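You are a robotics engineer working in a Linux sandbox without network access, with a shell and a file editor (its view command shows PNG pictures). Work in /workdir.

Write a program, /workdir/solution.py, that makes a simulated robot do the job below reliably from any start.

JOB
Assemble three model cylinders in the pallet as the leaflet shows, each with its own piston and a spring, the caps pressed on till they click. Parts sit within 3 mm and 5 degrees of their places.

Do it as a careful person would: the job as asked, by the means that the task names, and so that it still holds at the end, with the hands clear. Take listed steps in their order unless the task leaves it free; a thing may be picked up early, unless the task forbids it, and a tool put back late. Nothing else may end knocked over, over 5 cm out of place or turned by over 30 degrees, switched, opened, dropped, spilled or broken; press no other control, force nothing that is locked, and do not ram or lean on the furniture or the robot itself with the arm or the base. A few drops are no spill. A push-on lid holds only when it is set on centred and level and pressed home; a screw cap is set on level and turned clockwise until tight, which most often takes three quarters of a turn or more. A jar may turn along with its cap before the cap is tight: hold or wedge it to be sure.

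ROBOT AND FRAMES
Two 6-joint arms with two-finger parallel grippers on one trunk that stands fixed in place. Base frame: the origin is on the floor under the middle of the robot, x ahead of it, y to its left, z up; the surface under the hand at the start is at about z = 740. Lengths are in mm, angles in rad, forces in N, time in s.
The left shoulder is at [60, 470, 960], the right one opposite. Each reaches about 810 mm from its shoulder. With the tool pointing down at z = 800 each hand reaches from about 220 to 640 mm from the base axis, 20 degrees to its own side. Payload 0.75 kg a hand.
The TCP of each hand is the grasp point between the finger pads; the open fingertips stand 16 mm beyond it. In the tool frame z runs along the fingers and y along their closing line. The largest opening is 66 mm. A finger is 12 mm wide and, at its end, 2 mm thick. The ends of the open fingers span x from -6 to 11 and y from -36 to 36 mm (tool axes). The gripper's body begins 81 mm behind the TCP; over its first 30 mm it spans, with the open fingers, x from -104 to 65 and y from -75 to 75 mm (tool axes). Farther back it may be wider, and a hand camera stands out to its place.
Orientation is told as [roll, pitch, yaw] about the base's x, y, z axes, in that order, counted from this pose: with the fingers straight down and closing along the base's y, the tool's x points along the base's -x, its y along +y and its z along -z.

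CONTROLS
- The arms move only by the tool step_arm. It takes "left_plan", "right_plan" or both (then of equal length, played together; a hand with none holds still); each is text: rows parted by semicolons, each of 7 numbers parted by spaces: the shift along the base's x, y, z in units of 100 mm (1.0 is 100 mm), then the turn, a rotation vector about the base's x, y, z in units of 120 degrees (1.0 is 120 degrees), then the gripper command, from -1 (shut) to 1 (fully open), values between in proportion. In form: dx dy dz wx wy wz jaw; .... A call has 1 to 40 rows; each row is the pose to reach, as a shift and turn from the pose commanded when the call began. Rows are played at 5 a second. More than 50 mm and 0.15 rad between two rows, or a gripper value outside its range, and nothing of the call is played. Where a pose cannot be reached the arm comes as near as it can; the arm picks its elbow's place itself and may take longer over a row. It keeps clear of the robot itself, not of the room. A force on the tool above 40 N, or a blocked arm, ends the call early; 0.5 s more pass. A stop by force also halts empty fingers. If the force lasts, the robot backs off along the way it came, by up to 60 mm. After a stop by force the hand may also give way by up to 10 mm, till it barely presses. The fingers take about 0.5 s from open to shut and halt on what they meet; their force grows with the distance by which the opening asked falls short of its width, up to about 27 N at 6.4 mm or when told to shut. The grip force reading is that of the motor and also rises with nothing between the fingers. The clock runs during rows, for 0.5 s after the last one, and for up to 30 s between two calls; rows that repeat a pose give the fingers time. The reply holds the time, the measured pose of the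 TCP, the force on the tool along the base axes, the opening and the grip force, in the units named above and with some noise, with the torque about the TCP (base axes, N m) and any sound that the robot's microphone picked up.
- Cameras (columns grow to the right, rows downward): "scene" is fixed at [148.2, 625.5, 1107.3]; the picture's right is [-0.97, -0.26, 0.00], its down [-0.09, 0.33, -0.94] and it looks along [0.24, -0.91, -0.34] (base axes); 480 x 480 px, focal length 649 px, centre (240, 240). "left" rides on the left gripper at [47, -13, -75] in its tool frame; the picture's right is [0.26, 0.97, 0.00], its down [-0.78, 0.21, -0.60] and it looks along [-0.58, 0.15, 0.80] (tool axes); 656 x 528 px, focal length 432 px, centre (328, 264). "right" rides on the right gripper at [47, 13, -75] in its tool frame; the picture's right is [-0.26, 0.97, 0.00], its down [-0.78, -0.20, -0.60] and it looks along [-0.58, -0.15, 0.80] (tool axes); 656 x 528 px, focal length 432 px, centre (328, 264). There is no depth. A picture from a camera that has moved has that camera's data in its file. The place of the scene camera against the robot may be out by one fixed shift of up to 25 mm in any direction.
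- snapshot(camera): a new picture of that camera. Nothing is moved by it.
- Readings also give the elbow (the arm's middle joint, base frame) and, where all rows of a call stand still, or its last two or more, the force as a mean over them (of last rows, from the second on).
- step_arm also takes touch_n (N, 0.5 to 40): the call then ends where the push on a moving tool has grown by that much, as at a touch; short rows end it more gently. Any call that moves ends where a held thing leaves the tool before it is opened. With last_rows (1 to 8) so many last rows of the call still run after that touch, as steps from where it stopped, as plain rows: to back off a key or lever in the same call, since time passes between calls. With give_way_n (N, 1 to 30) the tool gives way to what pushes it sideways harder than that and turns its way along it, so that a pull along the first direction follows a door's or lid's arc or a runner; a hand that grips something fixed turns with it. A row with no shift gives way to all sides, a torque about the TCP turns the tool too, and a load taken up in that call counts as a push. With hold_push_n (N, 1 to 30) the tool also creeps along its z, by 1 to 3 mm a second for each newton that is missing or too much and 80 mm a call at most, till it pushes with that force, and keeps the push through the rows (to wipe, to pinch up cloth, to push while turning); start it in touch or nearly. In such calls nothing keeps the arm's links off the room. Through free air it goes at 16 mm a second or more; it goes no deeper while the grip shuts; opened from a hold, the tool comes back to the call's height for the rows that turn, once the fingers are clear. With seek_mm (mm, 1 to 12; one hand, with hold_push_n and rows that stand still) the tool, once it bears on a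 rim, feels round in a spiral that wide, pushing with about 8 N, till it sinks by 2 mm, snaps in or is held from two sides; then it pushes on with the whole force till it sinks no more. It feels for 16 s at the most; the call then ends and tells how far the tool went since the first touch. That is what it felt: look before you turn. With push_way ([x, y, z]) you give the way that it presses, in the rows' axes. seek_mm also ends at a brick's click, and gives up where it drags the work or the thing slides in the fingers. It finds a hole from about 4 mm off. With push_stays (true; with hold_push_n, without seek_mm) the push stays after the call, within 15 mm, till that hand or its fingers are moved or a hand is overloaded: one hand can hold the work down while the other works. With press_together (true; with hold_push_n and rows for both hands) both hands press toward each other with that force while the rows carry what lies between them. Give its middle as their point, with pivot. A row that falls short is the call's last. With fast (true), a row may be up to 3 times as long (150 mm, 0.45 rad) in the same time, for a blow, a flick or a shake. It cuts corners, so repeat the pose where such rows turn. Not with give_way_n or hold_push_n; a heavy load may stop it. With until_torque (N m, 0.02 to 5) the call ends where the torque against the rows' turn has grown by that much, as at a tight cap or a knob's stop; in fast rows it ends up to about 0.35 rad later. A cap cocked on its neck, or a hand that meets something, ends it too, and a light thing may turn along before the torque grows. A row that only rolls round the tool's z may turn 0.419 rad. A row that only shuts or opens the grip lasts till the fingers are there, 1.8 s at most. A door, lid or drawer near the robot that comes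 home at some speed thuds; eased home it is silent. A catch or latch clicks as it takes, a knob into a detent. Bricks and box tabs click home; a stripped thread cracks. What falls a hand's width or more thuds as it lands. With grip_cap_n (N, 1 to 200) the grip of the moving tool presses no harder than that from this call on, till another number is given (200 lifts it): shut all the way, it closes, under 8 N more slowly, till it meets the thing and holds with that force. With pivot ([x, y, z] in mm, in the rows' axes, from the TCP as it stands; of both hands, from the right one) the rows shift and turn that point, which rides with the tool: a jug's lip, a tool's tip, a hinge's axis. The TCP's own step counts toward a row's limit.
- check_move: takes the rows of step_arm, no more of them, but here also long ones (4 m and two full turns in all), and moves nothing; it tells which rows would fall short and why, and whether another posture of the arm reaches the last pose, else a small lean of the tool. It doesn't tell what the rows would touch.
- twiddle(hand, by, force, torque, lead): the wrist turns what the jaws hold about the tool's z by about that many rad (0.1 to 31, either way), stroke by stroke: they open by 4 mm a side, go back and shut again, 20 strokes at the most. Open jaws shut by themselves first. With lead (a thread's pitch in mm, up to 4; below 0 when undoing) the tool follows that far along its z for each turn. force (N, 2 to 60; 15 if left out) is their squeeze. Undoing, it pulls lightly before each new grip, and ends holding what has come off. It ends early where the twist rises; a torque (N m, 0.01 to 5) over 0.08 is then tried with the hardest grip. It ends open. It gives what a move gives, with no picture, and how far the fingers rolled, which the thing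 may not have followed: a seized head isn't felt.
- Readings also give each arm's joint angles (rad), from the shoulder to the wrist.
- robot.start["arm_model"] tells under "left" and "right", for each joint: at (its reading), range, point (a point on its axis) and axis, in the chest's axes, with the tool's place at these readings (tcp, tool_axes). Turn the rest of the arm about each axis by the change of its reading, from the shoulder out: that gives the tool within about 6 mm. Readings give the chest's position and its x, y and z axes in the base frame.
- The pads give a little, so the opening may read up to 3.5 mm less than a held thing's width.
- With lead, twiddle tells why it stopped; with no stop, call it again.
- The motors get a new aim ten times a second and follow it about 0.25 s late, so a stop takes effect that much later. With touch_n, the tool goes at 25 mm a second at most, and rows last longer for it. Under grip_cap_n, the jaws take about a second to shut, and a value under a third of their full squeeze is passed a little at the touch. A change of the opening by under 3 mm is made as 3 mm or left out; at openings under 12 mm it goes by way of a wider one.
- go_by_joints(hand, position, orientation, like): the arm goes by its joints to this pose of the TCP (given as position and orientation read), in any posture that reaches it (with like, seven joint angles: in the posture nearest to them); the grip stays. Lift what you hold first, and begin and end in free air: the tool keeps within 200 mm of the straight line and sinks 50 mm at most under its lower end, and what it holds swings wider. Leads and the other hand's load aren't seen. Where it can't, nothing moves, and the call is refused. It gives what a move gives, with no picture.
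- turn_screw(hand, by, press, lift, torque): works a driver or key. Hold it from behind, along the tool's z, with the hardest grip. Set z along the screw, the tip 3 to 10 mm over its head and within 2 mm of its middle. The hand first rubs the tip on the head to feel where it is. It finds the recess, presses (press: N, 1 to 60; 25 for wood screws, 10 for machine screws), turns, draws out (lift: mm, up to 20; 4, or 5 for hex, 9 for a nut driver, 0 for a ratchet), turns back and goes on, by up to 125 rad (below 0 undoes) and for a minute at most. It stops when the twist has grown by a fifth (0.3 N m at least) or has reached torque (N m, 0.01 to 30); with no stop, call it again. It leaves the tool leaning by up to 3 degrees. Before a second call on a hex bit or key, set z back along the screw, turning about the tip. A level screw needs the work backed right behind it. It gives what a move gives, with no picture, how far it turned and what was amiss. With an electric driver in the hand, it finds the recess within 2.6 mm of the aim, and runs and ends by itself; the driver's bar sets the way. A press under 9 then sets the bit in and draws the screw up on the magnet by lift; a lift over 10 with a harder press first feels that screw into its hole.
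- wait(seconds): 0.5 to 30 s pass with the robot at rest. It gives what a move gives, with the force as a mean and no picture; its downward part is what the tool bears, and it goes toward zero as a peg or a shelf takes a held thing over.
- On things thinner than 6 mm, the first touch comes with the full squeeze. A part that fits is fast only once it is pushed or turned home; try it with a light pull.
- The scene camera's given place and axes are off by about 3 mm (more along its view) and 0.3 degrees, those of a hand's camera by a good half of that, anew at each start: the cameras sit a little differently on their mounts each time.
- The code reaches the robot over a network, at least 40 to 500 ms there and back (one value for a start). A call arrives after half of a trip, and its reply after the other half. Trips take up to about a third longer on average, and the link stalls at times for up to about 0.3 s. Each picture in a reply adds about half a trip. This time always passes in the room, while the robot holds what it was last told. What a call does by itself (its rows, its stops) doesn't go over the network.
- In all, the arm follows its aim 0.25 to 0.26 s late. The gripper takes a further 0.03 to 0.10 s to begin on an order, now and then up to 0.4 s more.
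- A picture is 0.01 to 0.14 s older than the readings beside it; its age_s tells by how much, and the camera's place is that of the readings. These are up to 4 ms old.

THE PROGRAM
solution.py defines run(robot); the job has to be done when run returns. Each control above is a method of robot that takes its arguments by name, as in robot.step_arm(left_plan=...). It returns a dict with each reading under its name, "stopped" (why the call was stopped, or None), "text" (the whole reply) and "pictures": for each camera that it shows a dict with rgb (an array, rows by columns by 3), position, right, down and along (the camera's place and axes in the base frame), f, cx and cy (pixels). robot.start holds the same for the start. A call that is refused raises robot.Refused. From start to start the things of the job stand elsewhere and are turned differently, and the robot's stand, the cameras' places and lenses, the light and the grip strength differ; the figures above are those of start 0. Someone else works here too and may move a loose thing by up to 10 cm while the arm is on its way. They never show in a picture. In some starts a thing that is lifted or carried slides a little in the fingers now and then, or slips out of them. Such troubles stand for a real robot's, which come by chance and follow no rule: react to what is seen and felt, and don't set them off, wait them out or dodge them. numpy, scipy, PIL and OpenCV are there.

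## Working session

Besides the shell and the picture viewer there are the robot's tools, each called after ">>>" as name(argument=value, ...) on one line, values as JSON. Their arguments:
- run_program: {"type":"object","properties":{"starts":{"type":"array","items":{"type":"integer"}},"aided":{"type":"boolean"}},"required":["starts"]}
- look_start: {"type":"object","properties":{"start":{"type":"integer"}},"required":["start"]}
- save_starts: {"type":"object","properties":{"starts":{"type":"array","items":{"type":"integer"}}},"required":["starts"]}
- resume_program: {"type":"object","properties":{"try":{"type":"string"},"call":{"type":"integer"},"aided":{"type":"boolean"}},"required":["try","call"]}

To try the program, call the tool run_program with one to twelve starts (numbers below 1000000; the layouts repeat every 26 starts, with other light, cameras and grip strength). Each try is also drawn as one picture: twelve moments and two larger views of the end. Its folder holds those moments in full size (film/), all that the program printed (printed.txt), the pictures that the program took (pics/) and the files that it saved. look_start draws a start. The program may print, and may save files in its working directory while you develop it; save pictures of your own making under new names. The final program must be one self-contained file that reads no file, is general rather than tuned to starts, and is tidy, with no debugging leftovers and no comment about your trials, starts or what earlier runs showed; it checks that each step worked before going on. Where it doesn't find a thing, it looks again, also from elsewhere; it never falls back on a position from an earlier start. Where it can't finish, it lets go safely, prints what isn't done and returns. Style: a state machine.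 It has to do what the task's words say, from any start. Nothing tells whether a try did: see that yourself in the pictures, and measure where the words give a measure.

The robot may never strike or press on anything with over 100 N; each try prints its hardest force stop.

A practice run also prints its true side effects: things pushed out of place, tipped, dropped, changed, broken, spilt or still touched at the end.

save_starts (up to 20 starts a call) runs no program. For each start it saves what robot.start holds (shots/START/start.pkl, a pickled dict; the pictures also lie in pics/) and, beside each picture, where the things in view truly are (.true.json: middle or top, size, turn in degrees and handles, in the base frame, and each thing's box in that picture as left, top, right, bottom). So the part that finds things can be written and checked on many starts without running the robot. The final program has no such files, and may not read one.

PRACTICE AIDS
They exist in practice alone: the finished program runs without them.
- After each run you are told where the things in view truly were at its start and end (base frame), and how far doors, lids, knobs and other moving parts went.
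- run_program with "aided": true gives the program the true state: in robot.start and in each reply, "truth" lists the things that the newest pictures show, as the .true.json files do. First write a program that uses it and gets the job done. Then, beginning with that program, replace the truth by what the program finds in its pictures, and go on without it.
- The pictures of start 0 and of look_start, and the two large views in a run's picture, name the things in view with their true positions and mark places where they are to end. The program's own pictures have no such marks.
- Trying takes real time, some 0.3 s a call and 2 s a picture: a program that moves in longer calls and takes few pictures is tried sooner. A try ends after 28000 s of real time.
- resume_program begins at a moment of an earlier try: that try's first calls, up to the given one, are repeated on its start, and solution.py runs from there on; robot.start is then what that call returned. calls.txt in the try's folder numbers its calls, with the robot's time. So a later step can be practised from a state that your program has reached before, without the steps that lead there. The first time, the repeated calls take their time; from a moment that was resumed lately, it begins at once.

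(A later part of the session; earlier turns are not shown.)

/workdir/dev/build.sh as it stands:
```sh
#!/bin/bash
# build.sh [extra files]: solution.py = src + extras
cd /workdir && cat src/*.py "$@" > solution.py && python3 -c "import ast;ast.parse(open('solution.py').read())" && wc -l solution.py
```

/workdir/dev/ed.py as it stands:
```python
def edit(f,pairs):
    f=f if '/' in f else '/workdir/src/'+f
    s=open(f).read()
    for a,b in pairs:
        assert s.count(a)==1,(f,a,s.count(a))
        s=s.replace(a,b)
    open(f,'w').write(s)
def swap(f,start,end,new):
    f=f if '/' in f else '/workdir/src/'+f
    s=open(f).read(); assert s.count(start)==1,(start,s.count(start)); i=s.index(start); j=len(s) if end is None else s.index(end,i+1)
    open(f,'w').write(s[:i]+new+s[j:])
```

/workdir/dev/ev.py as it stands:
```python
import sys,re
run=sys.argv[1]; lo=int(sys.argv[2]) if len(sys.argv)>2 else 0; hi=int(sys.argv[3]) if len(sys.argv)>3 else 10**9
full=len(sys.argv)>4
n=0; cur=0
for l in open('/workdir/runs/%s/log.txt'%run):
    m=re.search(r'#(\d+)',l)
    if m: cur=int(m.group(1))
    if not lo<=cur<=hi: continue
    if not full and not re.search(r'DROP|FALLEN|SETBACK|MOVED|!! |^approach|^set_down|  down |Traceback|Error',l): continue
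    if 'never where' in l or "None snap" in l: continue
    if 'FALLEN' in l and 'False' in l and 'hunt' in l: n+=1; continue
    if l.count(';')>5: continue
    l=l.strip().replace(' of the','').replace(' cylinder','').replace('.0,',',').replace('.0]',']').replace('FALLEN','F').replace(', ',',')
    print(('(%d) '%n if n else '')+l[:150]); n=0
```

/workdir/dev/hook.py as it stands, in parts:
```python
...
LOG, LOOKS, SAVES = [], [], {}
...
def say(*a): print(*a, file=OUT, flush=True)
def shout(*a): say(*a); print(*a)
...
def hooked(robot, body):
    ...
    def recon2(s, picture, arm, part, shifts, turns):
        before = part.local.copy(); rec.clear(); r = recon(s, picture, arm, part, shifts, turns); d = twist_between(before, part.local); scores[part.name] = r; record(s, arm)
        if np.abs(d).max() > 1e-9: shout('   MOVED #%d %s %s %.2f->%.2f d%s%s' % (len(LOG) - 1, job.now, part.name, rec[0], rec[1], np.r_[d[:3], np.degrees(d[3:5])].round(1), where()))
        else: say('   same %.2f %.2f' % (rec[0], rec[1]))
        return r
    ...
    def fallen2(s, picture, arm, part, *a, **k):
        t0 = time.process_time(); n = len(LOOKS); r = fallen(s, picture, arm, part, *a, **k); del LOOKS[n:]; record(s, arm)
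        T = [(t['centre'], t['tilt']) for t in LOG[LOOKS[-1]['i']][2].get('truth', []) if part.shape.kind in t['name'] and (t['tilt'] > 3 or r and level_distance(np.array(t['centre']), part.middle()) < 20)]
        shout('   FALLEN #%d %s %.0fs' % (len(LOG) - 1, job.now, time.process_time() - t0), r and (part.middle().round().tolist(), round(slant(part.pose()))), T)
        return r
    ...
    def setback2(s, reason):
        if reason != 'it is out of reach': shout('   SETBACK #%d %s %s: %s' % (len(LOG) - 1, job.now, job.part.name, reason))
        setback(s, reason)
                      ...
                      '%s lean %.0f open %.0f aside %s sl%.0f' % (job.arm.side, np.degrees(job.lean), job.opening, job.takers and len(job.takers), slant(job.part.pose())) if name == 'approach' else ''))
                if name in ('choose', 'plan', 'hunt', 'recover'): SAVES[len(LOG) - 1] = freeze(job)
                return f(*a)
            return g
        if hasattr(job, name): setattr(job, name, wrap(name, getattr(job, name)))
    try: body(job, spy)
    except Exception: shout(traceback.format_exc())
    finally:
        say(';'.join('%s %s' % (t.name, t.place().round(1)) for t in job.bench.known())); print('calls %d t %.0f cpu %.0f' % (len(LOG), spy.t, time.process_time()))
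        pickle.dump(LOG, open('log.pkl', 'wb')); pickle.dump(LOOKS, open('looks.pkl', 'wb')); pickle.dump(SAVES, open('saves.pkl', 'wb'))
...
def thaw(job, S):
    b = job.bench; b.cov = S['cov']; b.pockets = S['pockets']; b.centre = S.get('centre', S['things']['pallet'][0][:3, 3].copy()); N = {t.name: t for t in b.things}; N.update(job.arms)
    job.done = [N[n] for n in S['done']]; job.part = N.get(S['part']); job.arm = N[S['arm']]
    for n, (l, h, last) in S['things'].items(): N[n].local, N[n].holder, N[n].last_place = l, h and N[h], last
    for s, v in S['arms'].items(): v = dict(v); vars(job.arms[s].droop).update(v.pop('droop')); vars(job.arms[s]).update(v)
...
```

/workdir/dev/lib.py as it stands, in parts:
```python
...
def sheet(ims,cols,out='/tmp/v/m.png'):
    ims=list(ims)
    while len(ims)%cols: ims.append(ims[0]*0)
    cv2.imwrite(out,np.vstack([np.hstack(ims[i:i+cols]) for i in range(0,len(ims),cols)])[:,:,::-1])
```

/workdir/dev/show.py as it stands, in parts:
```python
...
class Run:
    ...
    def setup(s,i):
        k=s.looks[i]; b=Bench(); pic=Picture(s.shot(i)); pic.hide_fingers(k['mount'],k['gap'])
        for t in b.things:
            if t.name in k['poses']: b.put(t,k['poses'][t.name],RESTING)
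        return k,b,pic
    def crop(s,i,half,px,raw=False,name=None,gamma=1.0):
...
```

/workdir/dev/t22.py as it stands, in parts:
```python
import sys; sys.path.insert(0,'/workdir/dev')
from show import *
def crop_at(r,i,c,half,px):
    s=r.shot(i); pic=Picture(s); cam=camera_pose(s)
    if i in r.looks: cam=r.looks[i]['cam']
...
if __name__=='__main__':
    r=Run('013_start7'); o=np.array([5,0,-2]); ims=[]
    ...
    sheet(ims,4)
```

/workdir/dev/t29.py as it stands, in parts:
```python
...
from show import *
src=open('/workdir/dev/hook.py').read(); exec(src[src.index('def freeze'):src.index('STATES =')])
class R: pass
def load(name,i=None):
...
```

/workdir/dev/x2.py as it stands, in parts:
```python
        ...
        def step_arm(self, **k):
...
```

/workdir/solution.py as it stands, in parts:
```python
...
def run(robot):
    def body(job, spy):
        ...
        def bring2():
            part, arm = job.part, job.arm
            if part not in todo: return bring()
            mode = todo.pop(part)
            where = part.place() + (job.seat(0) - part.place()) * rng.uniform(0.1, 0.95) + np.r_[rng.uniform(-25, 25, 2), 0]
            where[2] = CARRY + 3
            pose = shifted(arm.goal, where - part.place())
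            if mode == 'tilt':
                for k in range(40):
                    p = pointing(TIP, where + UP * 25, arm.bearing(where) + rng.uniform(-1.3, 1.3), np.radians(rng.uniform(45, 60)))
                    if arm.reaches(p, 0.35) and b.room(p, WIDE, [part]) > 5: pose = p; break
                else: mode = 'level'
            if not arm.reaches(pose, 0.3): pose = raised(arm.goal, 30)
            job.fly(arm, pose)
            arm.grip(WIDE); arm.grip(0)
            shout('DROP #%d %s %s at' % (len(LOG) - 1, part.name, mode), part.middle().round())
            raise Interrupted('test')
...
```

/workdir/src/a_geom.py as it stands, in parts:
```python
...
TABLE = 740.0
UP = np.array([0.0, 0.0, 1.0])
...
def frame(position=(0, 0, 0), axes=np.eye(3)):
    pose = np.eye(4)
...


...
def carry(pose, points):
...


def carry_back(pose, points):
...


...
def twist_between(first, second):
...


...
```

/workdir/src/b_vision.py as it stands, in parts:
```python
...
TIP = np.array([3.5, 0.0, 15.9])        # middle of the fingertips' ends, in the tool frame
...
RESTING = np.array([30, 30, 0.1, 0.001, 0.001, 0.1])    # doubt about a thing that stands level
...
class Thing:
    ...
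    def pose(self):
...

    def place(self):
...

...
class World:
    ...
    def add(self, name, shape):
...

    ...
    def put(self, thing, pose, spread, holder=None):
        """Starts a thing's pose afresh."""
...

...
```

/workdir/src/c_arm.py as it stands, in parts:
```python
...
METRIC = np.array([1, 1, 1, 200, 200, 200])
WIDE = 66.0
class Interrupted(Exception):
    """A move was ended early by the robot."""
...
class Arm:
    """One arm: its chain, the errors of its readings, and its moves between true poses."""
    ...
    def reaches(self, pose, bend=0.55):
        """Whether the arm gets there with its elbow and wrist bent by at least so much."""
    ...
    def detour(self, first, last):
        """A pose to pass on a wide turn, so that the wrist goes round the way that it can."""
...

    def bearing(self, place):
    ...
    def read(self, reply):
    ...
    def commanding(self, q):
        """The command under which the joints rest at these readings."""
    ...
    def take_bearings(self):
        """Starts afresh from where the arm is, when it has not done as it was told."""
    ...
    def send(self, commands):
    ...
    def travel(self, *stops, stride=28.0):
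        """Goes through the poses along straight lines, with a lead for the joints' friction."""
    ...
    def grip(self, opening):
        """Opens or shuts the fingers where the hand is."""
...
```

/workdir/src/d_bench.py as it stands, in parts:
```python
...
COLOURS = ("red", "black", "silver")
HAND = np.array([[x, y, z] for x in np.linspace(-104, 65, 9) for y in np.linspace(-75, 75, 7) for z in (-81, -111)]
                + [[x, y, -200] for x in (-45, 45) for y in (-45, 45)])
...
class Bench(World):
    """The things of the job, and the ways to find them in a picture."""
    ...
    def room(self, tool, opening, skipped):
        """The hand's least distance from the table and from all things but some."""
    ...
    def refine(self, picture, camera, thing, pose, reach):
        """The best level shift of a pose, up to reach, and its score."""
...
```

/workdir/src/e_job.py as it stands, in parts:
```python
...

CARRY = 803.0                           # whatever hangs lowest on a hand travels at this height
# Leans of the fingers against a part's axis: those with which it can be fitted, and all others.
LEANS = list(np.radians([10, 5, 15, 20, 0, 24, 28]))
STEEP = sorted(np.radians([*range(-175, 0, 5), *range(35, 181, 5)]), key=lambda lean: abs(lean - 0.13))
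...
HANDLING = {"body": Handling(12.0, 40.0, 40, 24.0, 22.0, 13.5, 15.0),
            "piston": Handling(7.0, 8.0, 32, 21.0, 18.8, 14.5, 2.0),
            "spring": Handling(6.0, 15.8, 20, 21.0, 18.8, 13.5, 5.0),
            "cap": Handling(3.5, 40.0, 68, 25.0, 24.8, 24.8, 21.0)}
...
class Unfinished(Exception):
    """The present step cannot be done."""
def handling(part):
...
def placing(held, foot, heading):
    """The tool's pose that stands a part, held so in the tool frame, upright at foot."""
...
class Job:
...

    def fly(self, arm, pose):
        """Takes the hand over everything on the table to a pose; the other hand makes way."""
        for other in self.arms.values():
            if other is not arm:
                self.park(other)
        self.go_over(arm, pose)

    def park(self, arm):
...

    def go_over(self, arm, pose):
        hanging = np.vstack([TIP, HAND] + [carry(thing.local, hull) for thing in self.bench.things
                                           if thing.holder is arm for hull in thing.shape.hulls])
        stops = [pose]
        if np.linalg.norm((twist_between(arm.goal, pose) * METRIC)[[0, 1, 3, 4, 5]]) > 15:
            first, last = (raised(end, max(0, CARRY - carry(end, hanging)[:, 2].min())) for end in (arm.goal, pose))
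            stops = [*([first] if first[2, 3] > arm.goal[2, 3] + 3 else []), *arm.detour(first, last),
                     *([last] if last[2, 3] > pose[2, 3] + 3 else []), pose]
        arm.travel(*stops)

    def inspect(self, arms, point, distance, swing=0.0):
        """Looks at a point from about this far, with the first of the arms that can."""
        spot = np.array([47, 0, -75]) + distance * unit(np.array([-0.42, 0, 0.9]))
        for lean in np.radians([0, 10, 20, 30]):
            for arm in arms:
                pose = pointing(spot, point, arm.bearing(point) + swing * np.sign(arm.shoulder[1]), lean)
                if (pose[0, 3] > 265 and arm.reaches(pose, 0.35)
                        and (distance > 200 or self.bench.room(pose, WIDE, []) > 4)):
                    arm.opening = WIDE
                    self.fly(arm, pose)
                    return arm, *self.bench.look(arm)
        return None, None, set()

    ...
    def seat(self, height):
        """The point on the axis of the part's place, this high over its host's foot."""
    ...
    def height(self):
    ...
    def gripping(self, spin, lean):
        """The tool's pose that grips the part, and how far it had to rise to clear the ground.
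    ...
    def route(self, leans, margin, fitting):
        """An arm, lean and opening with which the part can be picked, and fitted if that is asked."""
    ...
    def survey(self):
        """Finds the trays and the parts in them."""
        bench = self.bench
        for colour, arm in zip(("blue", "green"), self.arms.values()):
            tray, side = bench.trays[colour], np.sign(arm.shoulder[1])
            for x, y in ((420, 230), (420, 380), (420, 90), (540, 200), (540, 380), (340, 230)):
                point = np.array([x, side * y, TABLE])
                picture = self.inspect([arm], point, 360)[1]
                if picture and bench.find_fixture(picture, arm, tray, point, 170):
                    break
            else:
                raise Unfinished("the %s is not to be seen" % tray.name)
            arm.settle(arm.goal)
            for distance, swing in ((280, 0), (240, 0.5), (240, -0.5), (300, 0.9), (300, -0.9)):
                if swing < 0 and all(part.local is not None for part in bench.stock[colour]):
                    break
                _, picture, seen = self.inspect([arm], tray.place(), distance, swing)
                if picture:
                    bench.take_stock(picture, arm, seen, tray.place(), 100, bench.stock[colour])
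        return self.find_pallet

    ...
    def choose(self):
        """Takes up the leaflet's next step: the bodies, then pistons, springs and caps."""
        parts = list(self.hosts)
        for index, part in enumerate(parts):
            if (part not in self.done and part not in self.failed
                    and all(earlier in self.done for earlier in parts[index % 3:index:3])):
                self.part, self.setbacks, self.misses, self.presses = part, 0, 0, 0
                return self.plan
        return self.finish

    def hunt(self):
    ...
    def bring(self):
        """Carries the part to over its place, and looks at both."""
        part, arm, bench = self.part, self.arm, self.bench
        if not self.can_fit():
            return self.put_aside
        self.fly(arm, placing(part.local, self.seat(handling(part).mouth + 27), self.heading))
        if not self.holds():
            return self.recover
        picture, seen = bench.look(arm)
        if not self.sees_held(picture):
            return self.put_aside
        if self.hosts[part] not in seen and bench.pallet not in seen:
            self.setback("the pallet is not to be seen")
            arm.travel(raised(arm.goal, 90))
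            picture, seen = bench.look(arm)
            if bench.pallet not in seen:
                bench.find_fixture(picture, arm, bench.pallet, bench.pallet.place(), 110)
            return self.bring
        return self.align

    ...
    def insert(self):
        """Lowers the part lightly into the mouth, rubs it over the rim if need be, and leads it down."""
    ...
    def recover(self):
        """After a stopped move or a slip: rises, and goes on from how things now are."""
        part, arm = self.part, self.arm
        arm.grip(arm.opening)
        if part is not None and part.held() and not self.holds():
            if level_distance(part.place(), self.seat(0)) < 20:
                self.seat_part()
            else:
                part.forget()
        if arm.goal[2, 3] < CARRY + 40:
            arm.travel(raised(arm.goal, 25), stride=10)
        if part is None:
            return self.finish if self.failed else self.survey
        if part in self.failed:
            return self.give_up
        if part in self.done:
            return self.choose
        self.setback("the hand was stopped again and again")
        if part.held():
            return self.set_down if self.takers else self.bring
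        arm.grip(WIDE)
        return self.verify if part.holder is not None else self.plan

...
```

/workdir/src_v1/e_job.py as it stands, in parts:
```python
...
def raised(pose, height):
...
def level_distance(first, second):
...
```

View /tmp/v/m.png

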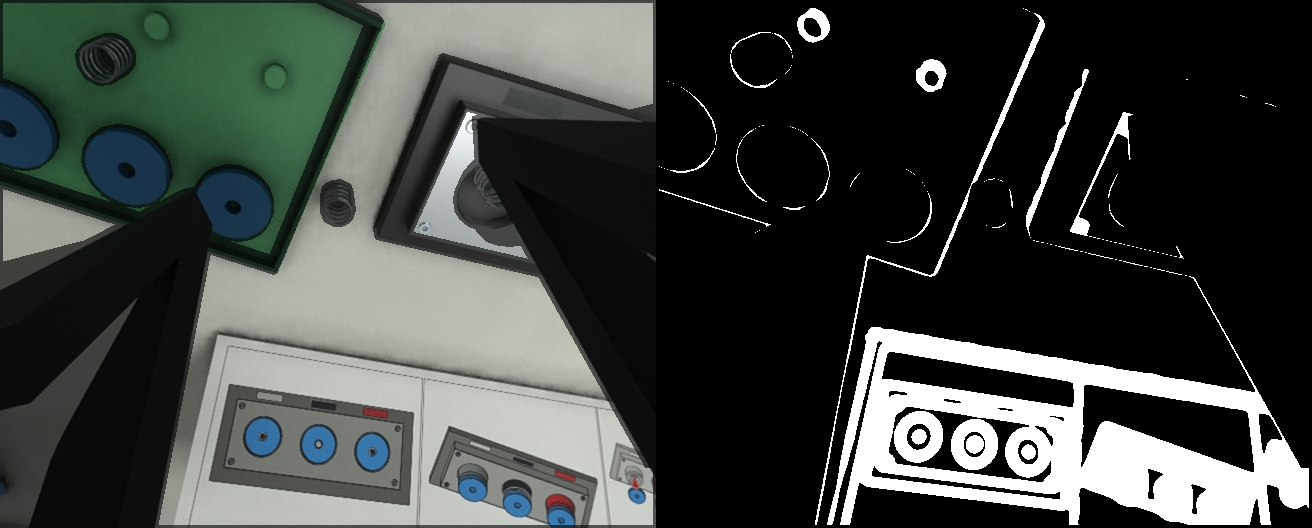

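```bash
cd /workdir; python3 - <<'E'
import sys; sys.path.insert(0,'dev')
from ed import *
edit('e_job.py',[
("""CARRY = 803.0                           # whatever hangs lowest on a hand travels at this height
""","""CARRY = 803.0                           # whatever hangs lowest on a hand travels at this height
LANE = np.array([-80.0, 0.0, 46.0])     # parts are carried this low along the pallet's front
"""),
("""    def fly(self, arm, pose):
        \"\"\"Takes the hand over everything on the table to a pose; the other hand makes way.\"\"\"
        for other in self.arms.values():
            if other is not arm:
                self.park(other)
        self.go_over(arm, pose)
""","""    def make_way(self, arm):
        for other in self.arms.values():
            if other is not arm:
                self.park(other)

    def fly(self, arm, pose):
        \"\"\"Takes the hand over everything on the table to a pose.\"\"\"
        self.make_way(arm)
        self.go_over(arm, pose)
"""),
("""    def go_over(self, arm, pose):
        hanging = np.vstack([TIP, HAND] + [carry(thing.local, hull) for thing in self.bench.things
                                           if thing.holder is arm for hull in thing.shape.hulls])
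        stops = [pose]
        if np.linalg.norm((twist_between(arm.goal, pose) * METRIC)[[0, 1, 3, 4, 5]]) > 15:
            first, last = (raised(end, max(0, CARRY - carry(end, hanging)[:, 2].min())) for end in (arm.goal, pose))
""","""    def cleared(self, arm, pose, height):
        \"\"\"The pose, raised if need be so that all on the hand is at least at this height.\"\"\"
        hanging = np.vstack([TIP, HAND] + [carry(thing.local, hull) for thing in self.bench.things
                                           if thing.holder is arm for hull in thing.shape.hulls])
        return raised(pose, max(0, height - carry(pose, hanging)[:, 2].min()))

    def go_over(self, arm, pose):
        stops = [pose]
        if np.linalg.norm((twist_between(arm.goal, pose) * METRIC)[[0, 1, 3, 4, 5]]) > 15:
            first, last = (self.cleared(arm, end, CARRY) for end in (arm.goal, pose))
"""),
("""    def inspect(self, arms, point""","""    def go_round(self, arm, pose):
        \"\"\"Carries the part to a pose over the pallet without passing over the other cylinders.\"\"\"
        pallet, held = self.bench.pallet, self.part.local
        start, end = (carry_back(pallet.pose(), (tool @ held)[:3, 3]) for tool in (arm.goal, pose))
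        corner = np.clip(start[1], -pallet.shape.half[1], pallet.shape.half[1])
        lane = [self.cleared(arm, placing(held, carry(pallet.pose(), LANE + [0, y, 0]), self.heading), TABLE + LANE[2])
                for y in (corner, end[1])]
        if (np.abs(start[:2]) < pallet.shape.half).all() or not all(arm.reaches(stop, 0.3) for stop in lane):
            self.go_over(arm, pose)
        else:
            first = self.cleared(arm, arm.goal, TABLE + LANE[2])
            arm.travel(first, *arm.detour(first, lane[0]), *lane, pose)

    def inspect(self, arms, point"""),
("""        self.fly(arm, placing(part.local, self.seat(handling(part).mouth + 27), self.heading))
""","""        self.make_way(arm)
        self.go_round(arm, placing(part.local, self.seat(handling(part).mouth + 27), self.heading))
"""),
("""        parts = list(self.hosts)
        for index, part in enumerate(parts):
            if (part not in self.done and part not in self.failed
                    and all(earlier in self.done for earlier in parts[index % 3:index:3])):
                self.part, self.setbacks, self.misses, self.presses = part, 0, 0, 0
                return self.plan
        return self.finish
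""","""        bench = self.bench
        earlier = [None] * 3
        for parts in (bench.bodies, bench.pistons, bench.springs, bench.caps):
            ready = [part for part, before in zip(parts, earlier)
                     if part not in [*self.done, *self.failed] and before in [None, *self.done]]
            if ready:
                self.part = min(ready, key=lambda part: np.inf if part.local is None
                                else level_distance(part.place(), bench.centre))
                self.setbacks = self.misses = self.presses = 0
                return self.plan
            earlier = parts
        return self.finish
"""),
("""            if level_distance(part.place(), self.seat(0)) < 20:""","""            if level_distance(part.place(), self.seat(0)) < 35:"""),
])
E
cat > dev/x5.py <<'E'
def run(robot):
    global MOST_SETBACKS
    MOST_SETBACKS = 9
    def body(job, spy):
        seed = int(abs(robot.start['left_position'][0]) * 10 + abs(robot.start['right_position'][1]) * 1000) + SALT
        rng = np.random.default_rng(seed); b = job.bench
        todo = {p for parts, n in zip((b.bodies, b.pistons, b.springs, b.caps), COUNTS) for p in rng.permutation(parts)[:n]}
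        play = Arm.play; count = [0]
        def play2(arm, path):
            part = job.part
            if job.now != 'bring' or part not in todo or arm is not job.arm or len(path) < 8: return play(arm, path)
            todo.discard(part); count[0] = 0
            k = int(rng.integers(1, len(path) - 2))
            cmds = [arm.commanding(q) for q in path[:k + 3]]
            scale = np.array([100] * 3 + [np.radians(120)] * 3); jaw = min(1, 2 * (handling(part).width + 12) / WIDE - 1)
            if k > 30: arm.send(cmds[:k - 20]); cmds = cmds[k - 20:]; k = 20
            rows = [np.r_[twist_between(arm.command, c) / scale, -1 if i < k else jaw] for i, c in enumerate(cmds)]
            try: arm.read(spy.step_arm(**{arm.side + '_plan': '; '.join(' '.join('%.6f' % v for v in r) for r in rows)}))
            except spy.Refused: todo.add(part); return play(arm, path)
            arm.command = cmds[-1]; arm.take_bearings(); arm.grip(0)
            shout('DROP #%d %s row %d/%d at' % (len(LOG) - 1, part.name, k, len(path)), (part.place() - b.centre).round())
            raise Interrupted('test')
        Arm.play = play2
        fallen = Bench.find_fallen
        def fallen3(s, *a, **k):
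            count[0] += 1
            if count[0] > LIMIT:
                count[0] = 0; todo.difference_update({p for p in todo if p.shape.kind == job.part.shape.kind}); raise Unfinished('test limit')
            return fallen(s, *a, **k)
        Bench.find_fallen = fallen3
        job.run()
    hooked(robot, body)
SALT, LIMIT, COUNTS = 0, 16, (2, 2, 3, 3)
E
python3 - <<'E'
import sys; sys.path.insert(0,'/workdir/dev')
from ed import *
edit('/workdir/dev/hook.py',[("shout('   FALLEN","say('   FALLEN"),("shout('   MOVED","say('   MOVED"),("if reason != 'it is out of reach': shout(","if reason != 'it is out of reach': say("),
("print('calls %d t %.0f cpu %.0f' % (len(LOG), spy.t, time.process_time()))","print('calls %d t %.0f cpu %.0f' % (len(LOG), spy.t, time.process_time()), {k: open('log.txt').read().count(k) for k in ('SETBACK', 'MOVED', 'FALLEN', 'set_down')})")])
E
sed -i "s/shout('DROP/say('DROP/" dev/x5.py; dev/build.sh dev/hook.py dev/x5.py
```

```text
2013 solution.py
```

>>> run_program(starts=[6], aided=true)

```text
start 6: the program ran to its end; ended at 1654 s after 471 calls; force stops 0; side effects: none; picture: runs/017_start6/film.png
truly, at the start (base frame, mm): wide-bore body middle [409.0, 149.0, 757.0], turned 88.0 degrees; wide piston middle [344.0, 206.0, 754.0], turned 88.0 degrees; return spring middle [354.0, -316.0, 751.0], turned -120.0 degrees; narrow-bore body middle [413.0, 259.0, 757.0], turned 88.0 degrees; narrow piston middle [342.0, 151.0, 754.0], turned 88.0 degrees; return spring middle [330.0, -249.0, 751.0], turned 135.0 degrees; wide-bore body middle [411.0, 204.0, 757.0], turned 88.0 degrees; wide piston middle [346.0, 261.0, 754.0], turned 88.0 degrees; return spring middle [338.0, -285.0, 751.0], turned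 90.0 degrees; cylinder cap middle [405.0, -285.0, 759.0], turned 90.0 degrees; cylinder cap middle [405.0, -340.0, 759.0], turned 90.0 degrees; cylinder cap middle [405.0, -230.0, 759.0], turned 90.0 degrees; assembly pallet middle [378.0, -40.0, 752.0], turned -90.0 degrees; upper coils middle [330.0, -249.0, 759.0], slid to 0.0 (shut 0.0, open 8.0); upper coils middle [338.0, -285.0, 759.0], slid to 0.0 (shut 0.0, open 8.0); green parts tray middle [373.0, -285.0, 749.0], turned -90.0 degrees
truly, at the end (base frame, mm): wide-bore body middle [378.0, 25.0, 767.0], turned 80.0 degrees; narrow-bore body middle [379.0, -40.0, 767.0], turned 58.0 degrees; wide-bore body middle [378.0, -105.0, 767.0], turned 78.0 degrees; cylinder cap middle [378.0, -105.0, 781.0], turned 127.0 degrees; cylinder cap middle [404.0, -340.0, 759.0], turned 91.0 degrees; cylinder cap middle [403.0, -230.0, 759.0], turned 90.0 degrees; orange t-shirt middle [502.0, 491.0, 780.0], its own corners (two of the hem, then the upper outer ends) [[546.0, 432.0, 745.0], [498.0, 468.0, 745.0], [509.0, 590.0, 745.0], [585.0, 452.0, 745.0]], the middle of its top edge [495.0, 516.0, 801.0], 17% lying open; green parts tray middle [371.0, -285.0, 749.0], turned -89.0 degrees; shirt basket middle [500.0, 495.0, 765.0], turned -90.0 degrees; blue t-shirt middle [502.0, -569.0, 780.0], its own corners (two of the hem, then the upper outer ends) [[546.0, -628.0, 745.0], [498.0, -592.0, 745.0], [509.0, -470.0, 745.0], [585.0, -608.0, 745.0]], the middle of its top edge [495.0, -544.0, 801.0], 17% lying open; shirt basket middle [500.0, -565.0, 765.0], turned -90.0 degrees; blue parts tray middle [379.0, 205.0, 746.0], turned -92.0 degrees; assembly pallet middle [378.0, -40.0, 752.0], turned -90.0 degrees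; upper coils middle [379.0, 29.0, 784.0], slid to 0.0 (shut 0.0, open 8.0)
truly, parts that move: upper coils slides from 0 (shut) to 8 (open) mm: 0 at the start, 0 to 2.5 on the way, 0 at the end
Not done: the spring of the red cylinder is not fitted (test limit).
Not done: the spring of the black cylinder is not fitted (it is out of the fingers' reach).
Not done: the cap of the red cylinder is not fitted (an earlier step is not done).
Not done: the cap of the black cylinder is not fitted (an earlier step is not done).
calls 472 t 1654 cpu 320 {'SETBACK': 24, 'MOVED': 3, 'FALLEN': 39, 'set_down': 2}
```

```bash
cd /workdir; python3 dev/ev.py 017_start6 | grep -v "stopped again" | cut -c1-140 | head -120
```

```text
approach #20 t=68 left lean 10 open 52 aside None sl0
DROP #33 red body row 8/23 at [-80. 113.  46.]
F #38 hunt 7s ([342,96,759],19) [([333,95,758],19)]
F #40 examine 8s ([342,96,759],19) [([333,95,758],19)]
approach #40 t=136 left lean 10 open 52 aside None sl19
approach #62 t=211 left lean 24 open 52 aside None sl0
approach #85 t=294 left lean 10 open 52 aside None sl0
DROP #96 black body row 6/31 at [-29. 209.  45.]
F #101 hunt 8s ([398,233,758],0) [([389,229,757],0)]
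F #103 examine 10s ([398,232,758],0) [([389,229,757],0)]
approach #103 t=351 left lean 10 open 52 aside None sl0
approach #125 t=436 left lean 10 open 20 aside None sl0
DROP #136 piston black row 18/24 at [-8.  3. 63.]
SETBACK #144 probe piston black: it would not sit in its place
F #146 probe 5s False []
F #148 probe 5s False []
F #151 hunt 9s ([319,-38,749],0) [([309,-40,749],0)]
F #153 examine 6s ([319,-39,749],0) [([309,-40,749],0)]
approach #153 t=531 right lean 10 open 20 aside None sl0
approach #173 t=594 left lean 10 open 20 aside None sl0
approach #198 t=687 left lean 24 open 20 aside None sl0
DROP #211 piston silver row 7/37 at [-63. 208.  45.]
F #216 hunt 3s ([342,230,755],0) [([336,228,754],0)]
F #218 examine 4s ([342,228,755],0) [([336,228,754],0)]
approach #218 t=752 left lean 24 open 20 aside None sl0
approach #241 t=832 right lean 10 open 28 aside None sl0
DROP #254 spring silver row 14/21 at [-26. -64.  57.]
MOVED #258 verify spring silver 0.42->0.52 d[ -4.8  -3.1  15.9  -0.4 -12.8] off[-4.7 -2.9 21. ] sl12.8
SETBACK #258 verify spring silver: it would not sit in its place
approach #258 t=886 right lean 10 open 28 aside None sl13
F #260 approach 0s False []
F #262 hunt 5s ([313,-111,752],5) [([301,-104,746],0)]
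F #264 examine 4s ([316,-103,748],89) [([301,-104,746],0)]
approach #264 t=902 right lean 65 open 28 aside 1 sl89
F #266 approach 2s ([315,-103,750],0) [([301,-104,746],0)]
SETBACK #266 approach spring silver: it is out fingers' reach
approach #266 t=910 right lean 10 open 28 aside None sl0
approach #287 t=977 right lean 10 open 28 aside None sl0
DROP #300 spring black row 9/28 at [ -81. -114.   45.]
F #305 hunt 6s ([328,-130,748],90) [([315,-128,748],90)]
F #307 examine 5s False [([315,-128,748],90)]
F #309 examine 5s ([327,-131,748],92) [([315,-128,748],90)]
approach #309 t=1050 right lean 70 open 28 aside 1 sl92
F #323 hunt 7s ([329,-131,748],90) [([316,-129,748],90)]
F #325 examine 6s ([329,-131,748],91) [([316,-129,748],90)]
approach #325 t=1116 right lean 70 open 28 aside 1 sl91
SETBACK #327 approach spring black: it is out fingers' reach
approach #327 t=1126 right lean 75 open 28 aside 1 sl92
set_down #338 t=1166
down 1.5s lam 76 tool 65 head 111 tilt 11 at [ 292. -301.  762.] low 761
MOVED #340 set_down spring black 0.72->0.91 d[ 0.3 -0.3  1.9 -0.4 -0.6]
down 1.1s lam 75 tool 55 head 111 tilt 20 at [ 293. -303.  743.] low 740
F #349 examine 6s ([296,-308,748],90) [([280,-309,754],180)]
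approach #349 t=1206 right lean 90 open 28 aside 1 sl90
F #351 approach 3s ([293,-308,750],0) [([280,-309,754],180)]
SETBACK #351 approach spring black: it is out fingers' reach
approach #351 t=1216 right lean 10 open 28 aside None sl0
DROP #362 spring red row 30/33 at [-0. 64. 64.]
MOVED #366 verify spring red 0.10->0.44 d[ -3.1  -4.4  20.2 -10.7  -0.1] off[-3.1 -3.6 25.5] sl10.9
SETBACK #366 verify spring red: it would not sit in its place
approach #366 t=1259 left lean 10 open 28 aside None sl11
(12) F #410 hunt 6s ([488,-436,748],89) []
F #412 examine 4s False []
F #414 examine 6s False []
F #416 examine 3s False []
approach #418 t=1486 right lean 10 open 52 aside None sl0
DROP #429 cap silver row 2/25 at [   8. -222.   47.]
F #434 hunt 7s ([404,-289,759],24) [([389,-288,758],37)]
F #436 examine 8s ([404,-289,759],35) [([389,-288,758],37)]
approach #436 t=1535 right lean 10 open 52 aside None sl35
```

```bash
cd /workdir; python3 dev/ev.py 017_start6 360 386 full | cut -c1-150; python3 - <<'E'
import sys; sys.path.insert(0,'/workdir/dev')
from t22 import *
r=Run('017_start6')
for i in r.snaps:
    if 362<i<384: print(i,[(t['name'][:8],t['centre'],t['tilt']) for t in r.L[i][2]['truth'] if 'spring' in t['name'] or 'coils' in t['name']])
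sheet([r.crop(i,35,300) for i in (258,264,349,351,366,368)]+[crop_at(r,i,[388,27,784],35,300) for i in r.snaps if 368<i<384][:2],4)
E
cat dev/t29.py
```

```text
look #360 r n2 gap 14.6 part s0.54 a0.78 host s-1.00 a-1.00 d[-0.4 -0.3 -0.4  2.1 -0.8] off[ -25.6 -343.7   14.3] sl1.9
same 0.62 0.69
bring #360 t=1243
DROP #362 spring red row 30/33 at [-0. 64. 64.]
recover #362 t=1253
SETBACK #364 recover spring red: the hand was stopped again and again
verify #365 t=1259
look #366 r n3 gap 66.1 part s0.31 a0.22 host s0.84 a0.78 d[ 0.1  0.8  0.2 -0.2  0. ] off[0.1 0.8 5.3] sl0.2
MOVED #366 verify spring red 0.10->0.44 d[ -3.1  -4.4  20.2 -10.7  -0.1] off[-3.1 -3.6 25.5] sl10.9
SETBACK #366 verify spring red: it would not sit in its place
plan #366 t=1259 spring red
approach #366 t=1259 left lean 10 open 28 aside None sl11
look #369 l n7 gap 65.8 part s0.41 a0.43 host s0.83 a0.88 d[-1.8  2.1 -0.5 -0.5 -0.3]
pick #369 t=1274
look #372 l n3 gap 28.0 part s0.39 a0.47 host s0.87 a0.85 d[-0.2 -0.  -0.2 -0.1 -0.2]
ease #373 err [-0.3  0.1 -0.5] F2
hunt #377 t=1300
look #379 l n10 gap 66.1
(1) look #381 l n4 gap 66.1
(1) look #383 l n10 gap 66.1
(1) look #386 r n7 gap 66.1
"""offline planning from saved states"""
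from show import *
src=open('/workdir/dev/hook.py').read(); exec(src[src.index('def freeze'):src.index('STATES =')])
class R: pass
def load(name,i=None):
    r=Run(name); rob=R(); rob.start=r.L[0][2]; job=Job(rob); S=pickle.load(open(r.dir+'/saves.pkl','rb')); return r,job,S
if __name__=='__main__':
  for name in ('012_start10','012_start14','012_start21','010_start5'):
    r,job,S=load(name); print(name); log=open(r.dir+'/log.txt').read().split('\n')
    for l in log:
        if l.startswith('approach'):
            i=int(l.split()[1][1:]); thaw(job,S[i]); job.setbacks=0; t0=time.time()
            if 556<i and name=='012_start10': break
            job.plan(); job.find_grip(.5); g=job.gripping(job.spin,job.lean)[0]; txt=''
            if job.takers:
                job.bench.put(job.part,job.arm.pose()@np.linalg.inv(g)@job.part.pose(),HELD,job.arm); p=job.setting_down()@job.part.local; txt=p[:3,3].round(),round(slant(p))
            new='%s lean %.0f'%(job.arm.side,np.degrees(job.lean)); old=' '.join(l.split()[3:])
            if not old.startswith(new) or job.takers or 'None' not in old: print('  ',job.part.name,'|',old,'|',new,txt,'%.1fs'%(time.time()-t0))Traceback (most recent call last):
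  File "<stdin>", line 5, in <module>
KeyError: 'tilt'
```

View /tmp/v/m.png

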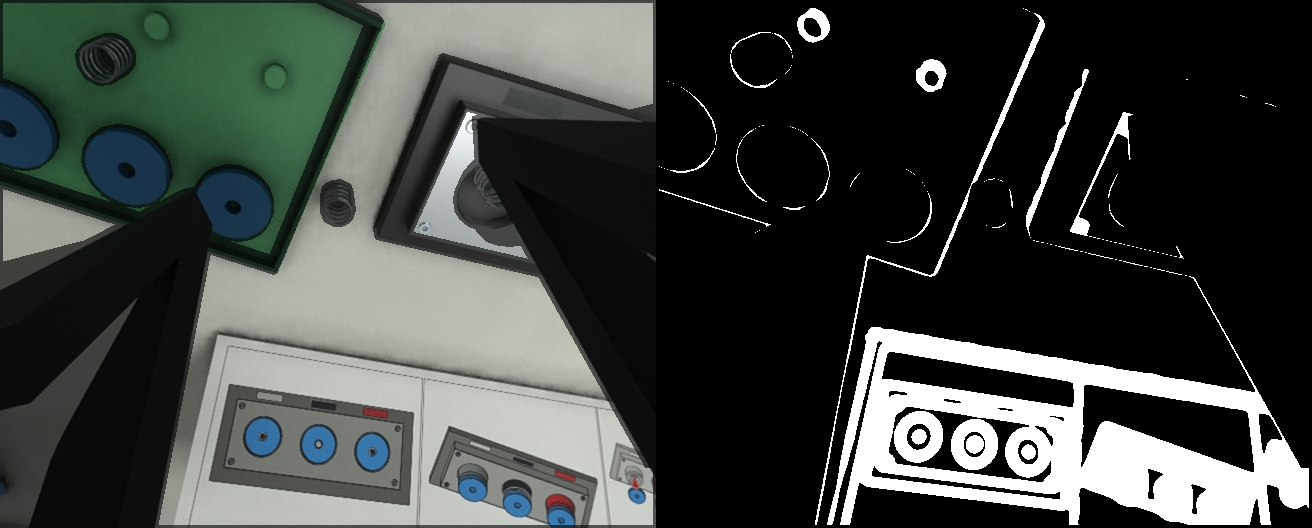

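```bash
cd /workdir; python3 - <<'E'
import sys; sys.path.insert(0,'/workdir/dev')
from t22 import *
r=Run('017_start6')
for i in (366,372,379):
    print(i,[(t['name'][:8],t['centre'],t.get('tilt')) for t in r.L[i][2]['truth'] if 'spring' in t['name'] or 'coils' in t['name']])
print([ (i,round(r.L[i][2]['left_finger_gap'],1)) for i in range(373,378)])
sheet([r.crop(i,35,300) for i in (258,264,349,351,366,369,372)]+[crop_at(r,379,[388,27,784],35,300)],4)
E
```

```text
366 [('return s', [371.0, 26.0, 784.0], 91), ('upper co', [379.0, 28.0, 784.0], None)]
372 [('return s', [371.0, 26.0, 784.0], 91), ('upper co', [379.0, 28.0, 784.0], None)]
379 [('return s', [371.0, 26.0, 784.0], 91), ('upper co', [379.0, 28.0, 784.0], None), ('upper co', [377.0, -103.0, 774.0], None)]
[(373, 28.0), (374, 0.0), (375, 28.0), (376, 28.0), (377, 66.1)]
```

View /tmp/v/m.png

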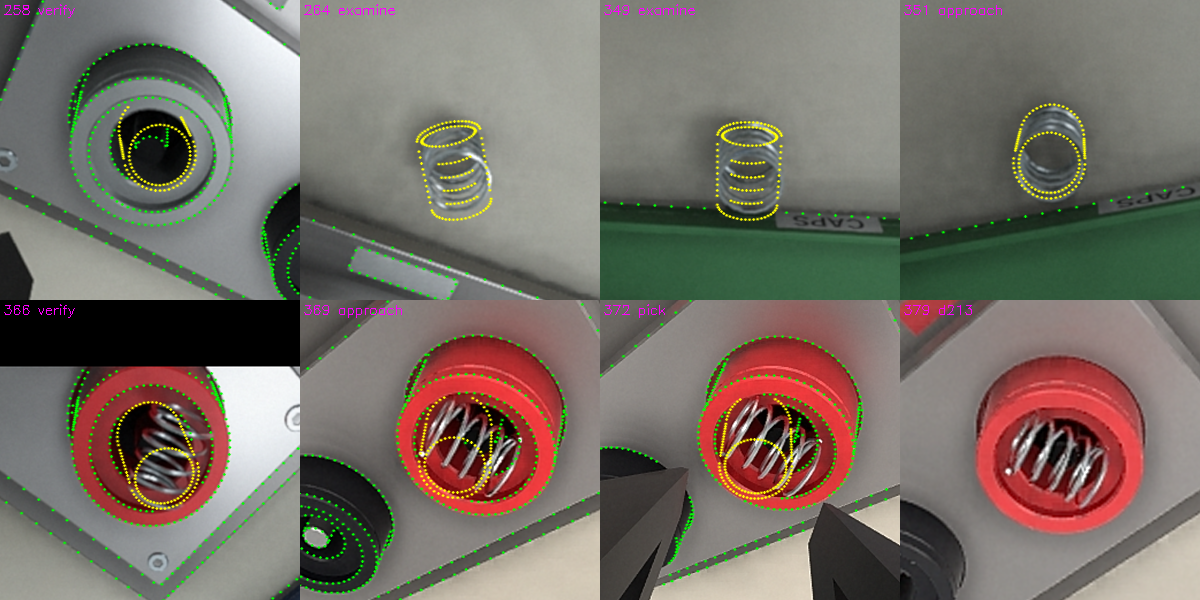

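```bash
cd /workdir; cat > dev/t31.py <<'E'
from t24 import *
import collections
res=collections.defaultdict(list)
for name in ('010_start5','012_start10','012_start14','012_start2/','012_start21','015_start1','017_start6'):
    r=Run(name.rstrip('/')) if not name.endswith('/') else Run('012_start2')
    for i,k in sorted(r.looks.items()):
        if k['state']!='verify' or k['part'] not in k['poses']: continue
        k,b,pic=r.setup(i); N={x.name:x for x in b.things}; part=N[k['part']]; kind=part.shape.kind; col=[c for c in COLOURS if c in k['part']][0]
        host=N[col+' body']; cam=k['cam']
        if kind!='body' and abs((part.place()-host.place())[2]-HANDLING[kind].home)>4: continue
        res[kind+' true'].append(b.refine(pic,cam,part,part.pose(),0.6)[1])
        nxt={'body':'piston','piston':'spring','spring':'cap'}.get(kind)
        if nxt:
            p=N['%s of the %s cylinder'%(nxt,col)]; b.put(p,frame(host.place()+UP*(24 if nxt=='cap' else HANDLING[nxt].home)),RESTING)
            res[nxt+' empty'].append(b.refine(pic,cam,p,p.pose(),1.5)[1])
for k,v in sorted(res.items()): print(k,np.sort(v).round(2))
E
python3 dev/t31.py; cat > /tmp/a.py <<'E'
import sys; sys.path.insert(0,'/workdir/dev')
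from t29 import *
r,job,S=load('017_start6'); thaw(job,S[351]); print(job.part.name,job.part.place(), S[351]['state'])
N={t.name:t for t in job.bench.things}; job.part=N['spring of the black cylinder']; print(job.part.pose().round(2),job.bench.trays['green'].place())
print(job.route(LEANS,1.0,True),job.route(LEANS+STEEP,1.0,False))
arm=job.arms['right']
for sw in range(-90,91,30):
    g=job.gripping(arm.bearing(job.part.place())+np.radians(sw),np.radians(10))[0]; print(sw,g[:3,3].round(),job.bench.room(g,22,[job.part]),arm.reaches(g,.5))
E
python3 /tmp/a.py
```

```text
body true [0.69 0.7  0.73 0.73 0.73 0.74 0.76 0.76 0.76 0.77 0.77 0.77 0.78 0.78 0.87 0.88 0.88 0.88 0.89 0.89 0.9 ]
cap empty [0. 0. 0. 0. 0. 0. 0. 0. 0. 0. 0. 0. 0. 0. 0. 0. 0. 0. 0.]
cap true [0.86 0.87 0.87 0.87 0.88 0.88 0.88 0.88 0.88 0.88 0.89 0.89 0.89 0.89 0.89 0.89 0.89 0.89 0.9  0.9  0.9  0.9  0.9  0.9  0.9  0.91 0.91 0.91 0.91 0.91 0.91 0.91 0.91 0.91 0.91 0.91]
piston empty [0.   0.   0.   0.   0.   0.   0.   0.   0.   0.   0.   0.   0.   0.   0.   0.01 0.01 0.04 0.05 0.06 0.08]
piston true [0.   0.   0.   0.47 0.51 0.51 0.53 0.56 0.61 0.64 0.65 0.65 0.66 0.67 0.67 0.7  0.71 0.75 0.75 0.78 0.8  0.83 0.86 0.88]
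spring empty [0.28 0.31 0.33 0.33 0.34 0.34 0.35 0.35 0.36 0.37 0.37 0.38 0.39 0.4  0.45 0.45 0.46 0.46 0.47 0.49 0.49 0.53 0.56 0.56]
spring true [0.79 0.8  0.82 0.83 0.83 0.83 0.84 0.84 0.84 0.84 0.84 0.84 0.85 0.86 0.86 0.86 0.86 0.86 0.88]
spring of the red cylinder [ 368.14 -316.26  745.07] plan
[[   1.      0.     -0.    293.35]
 [  -0.      1.      0.   -308.1 ]
 [   0.     -0.      1.    740.  ]
 [   0.      0.      0.      1.  ]] [ 386.58 -283.6   739.87]
(<lib.Arm object at 0x7f05480dae90>, np.float64(0.17453292519943295), np.float64(27.8)) (<lib.Arm object at 0x7f05480dae90>, np.float64(0.17453292519943295), np.float64(27.8))
-90 [ 294. -309.  770.] -7.306226008191572 True
-60 [ 294. -308.  770.] -3.4977122766472917 True
-30 [ 294. -308.  770.] 9.968764037945618 False
0 [ 294. -308.  770.] -7.864297093461914 False
30 [ 294. -307.  770.] -2.4372892112073714 False
60 [ 293. -307.  770.] 4.903383602178167 True
90 [ 293. -307.  770.] -0.6044549780208399 True
```

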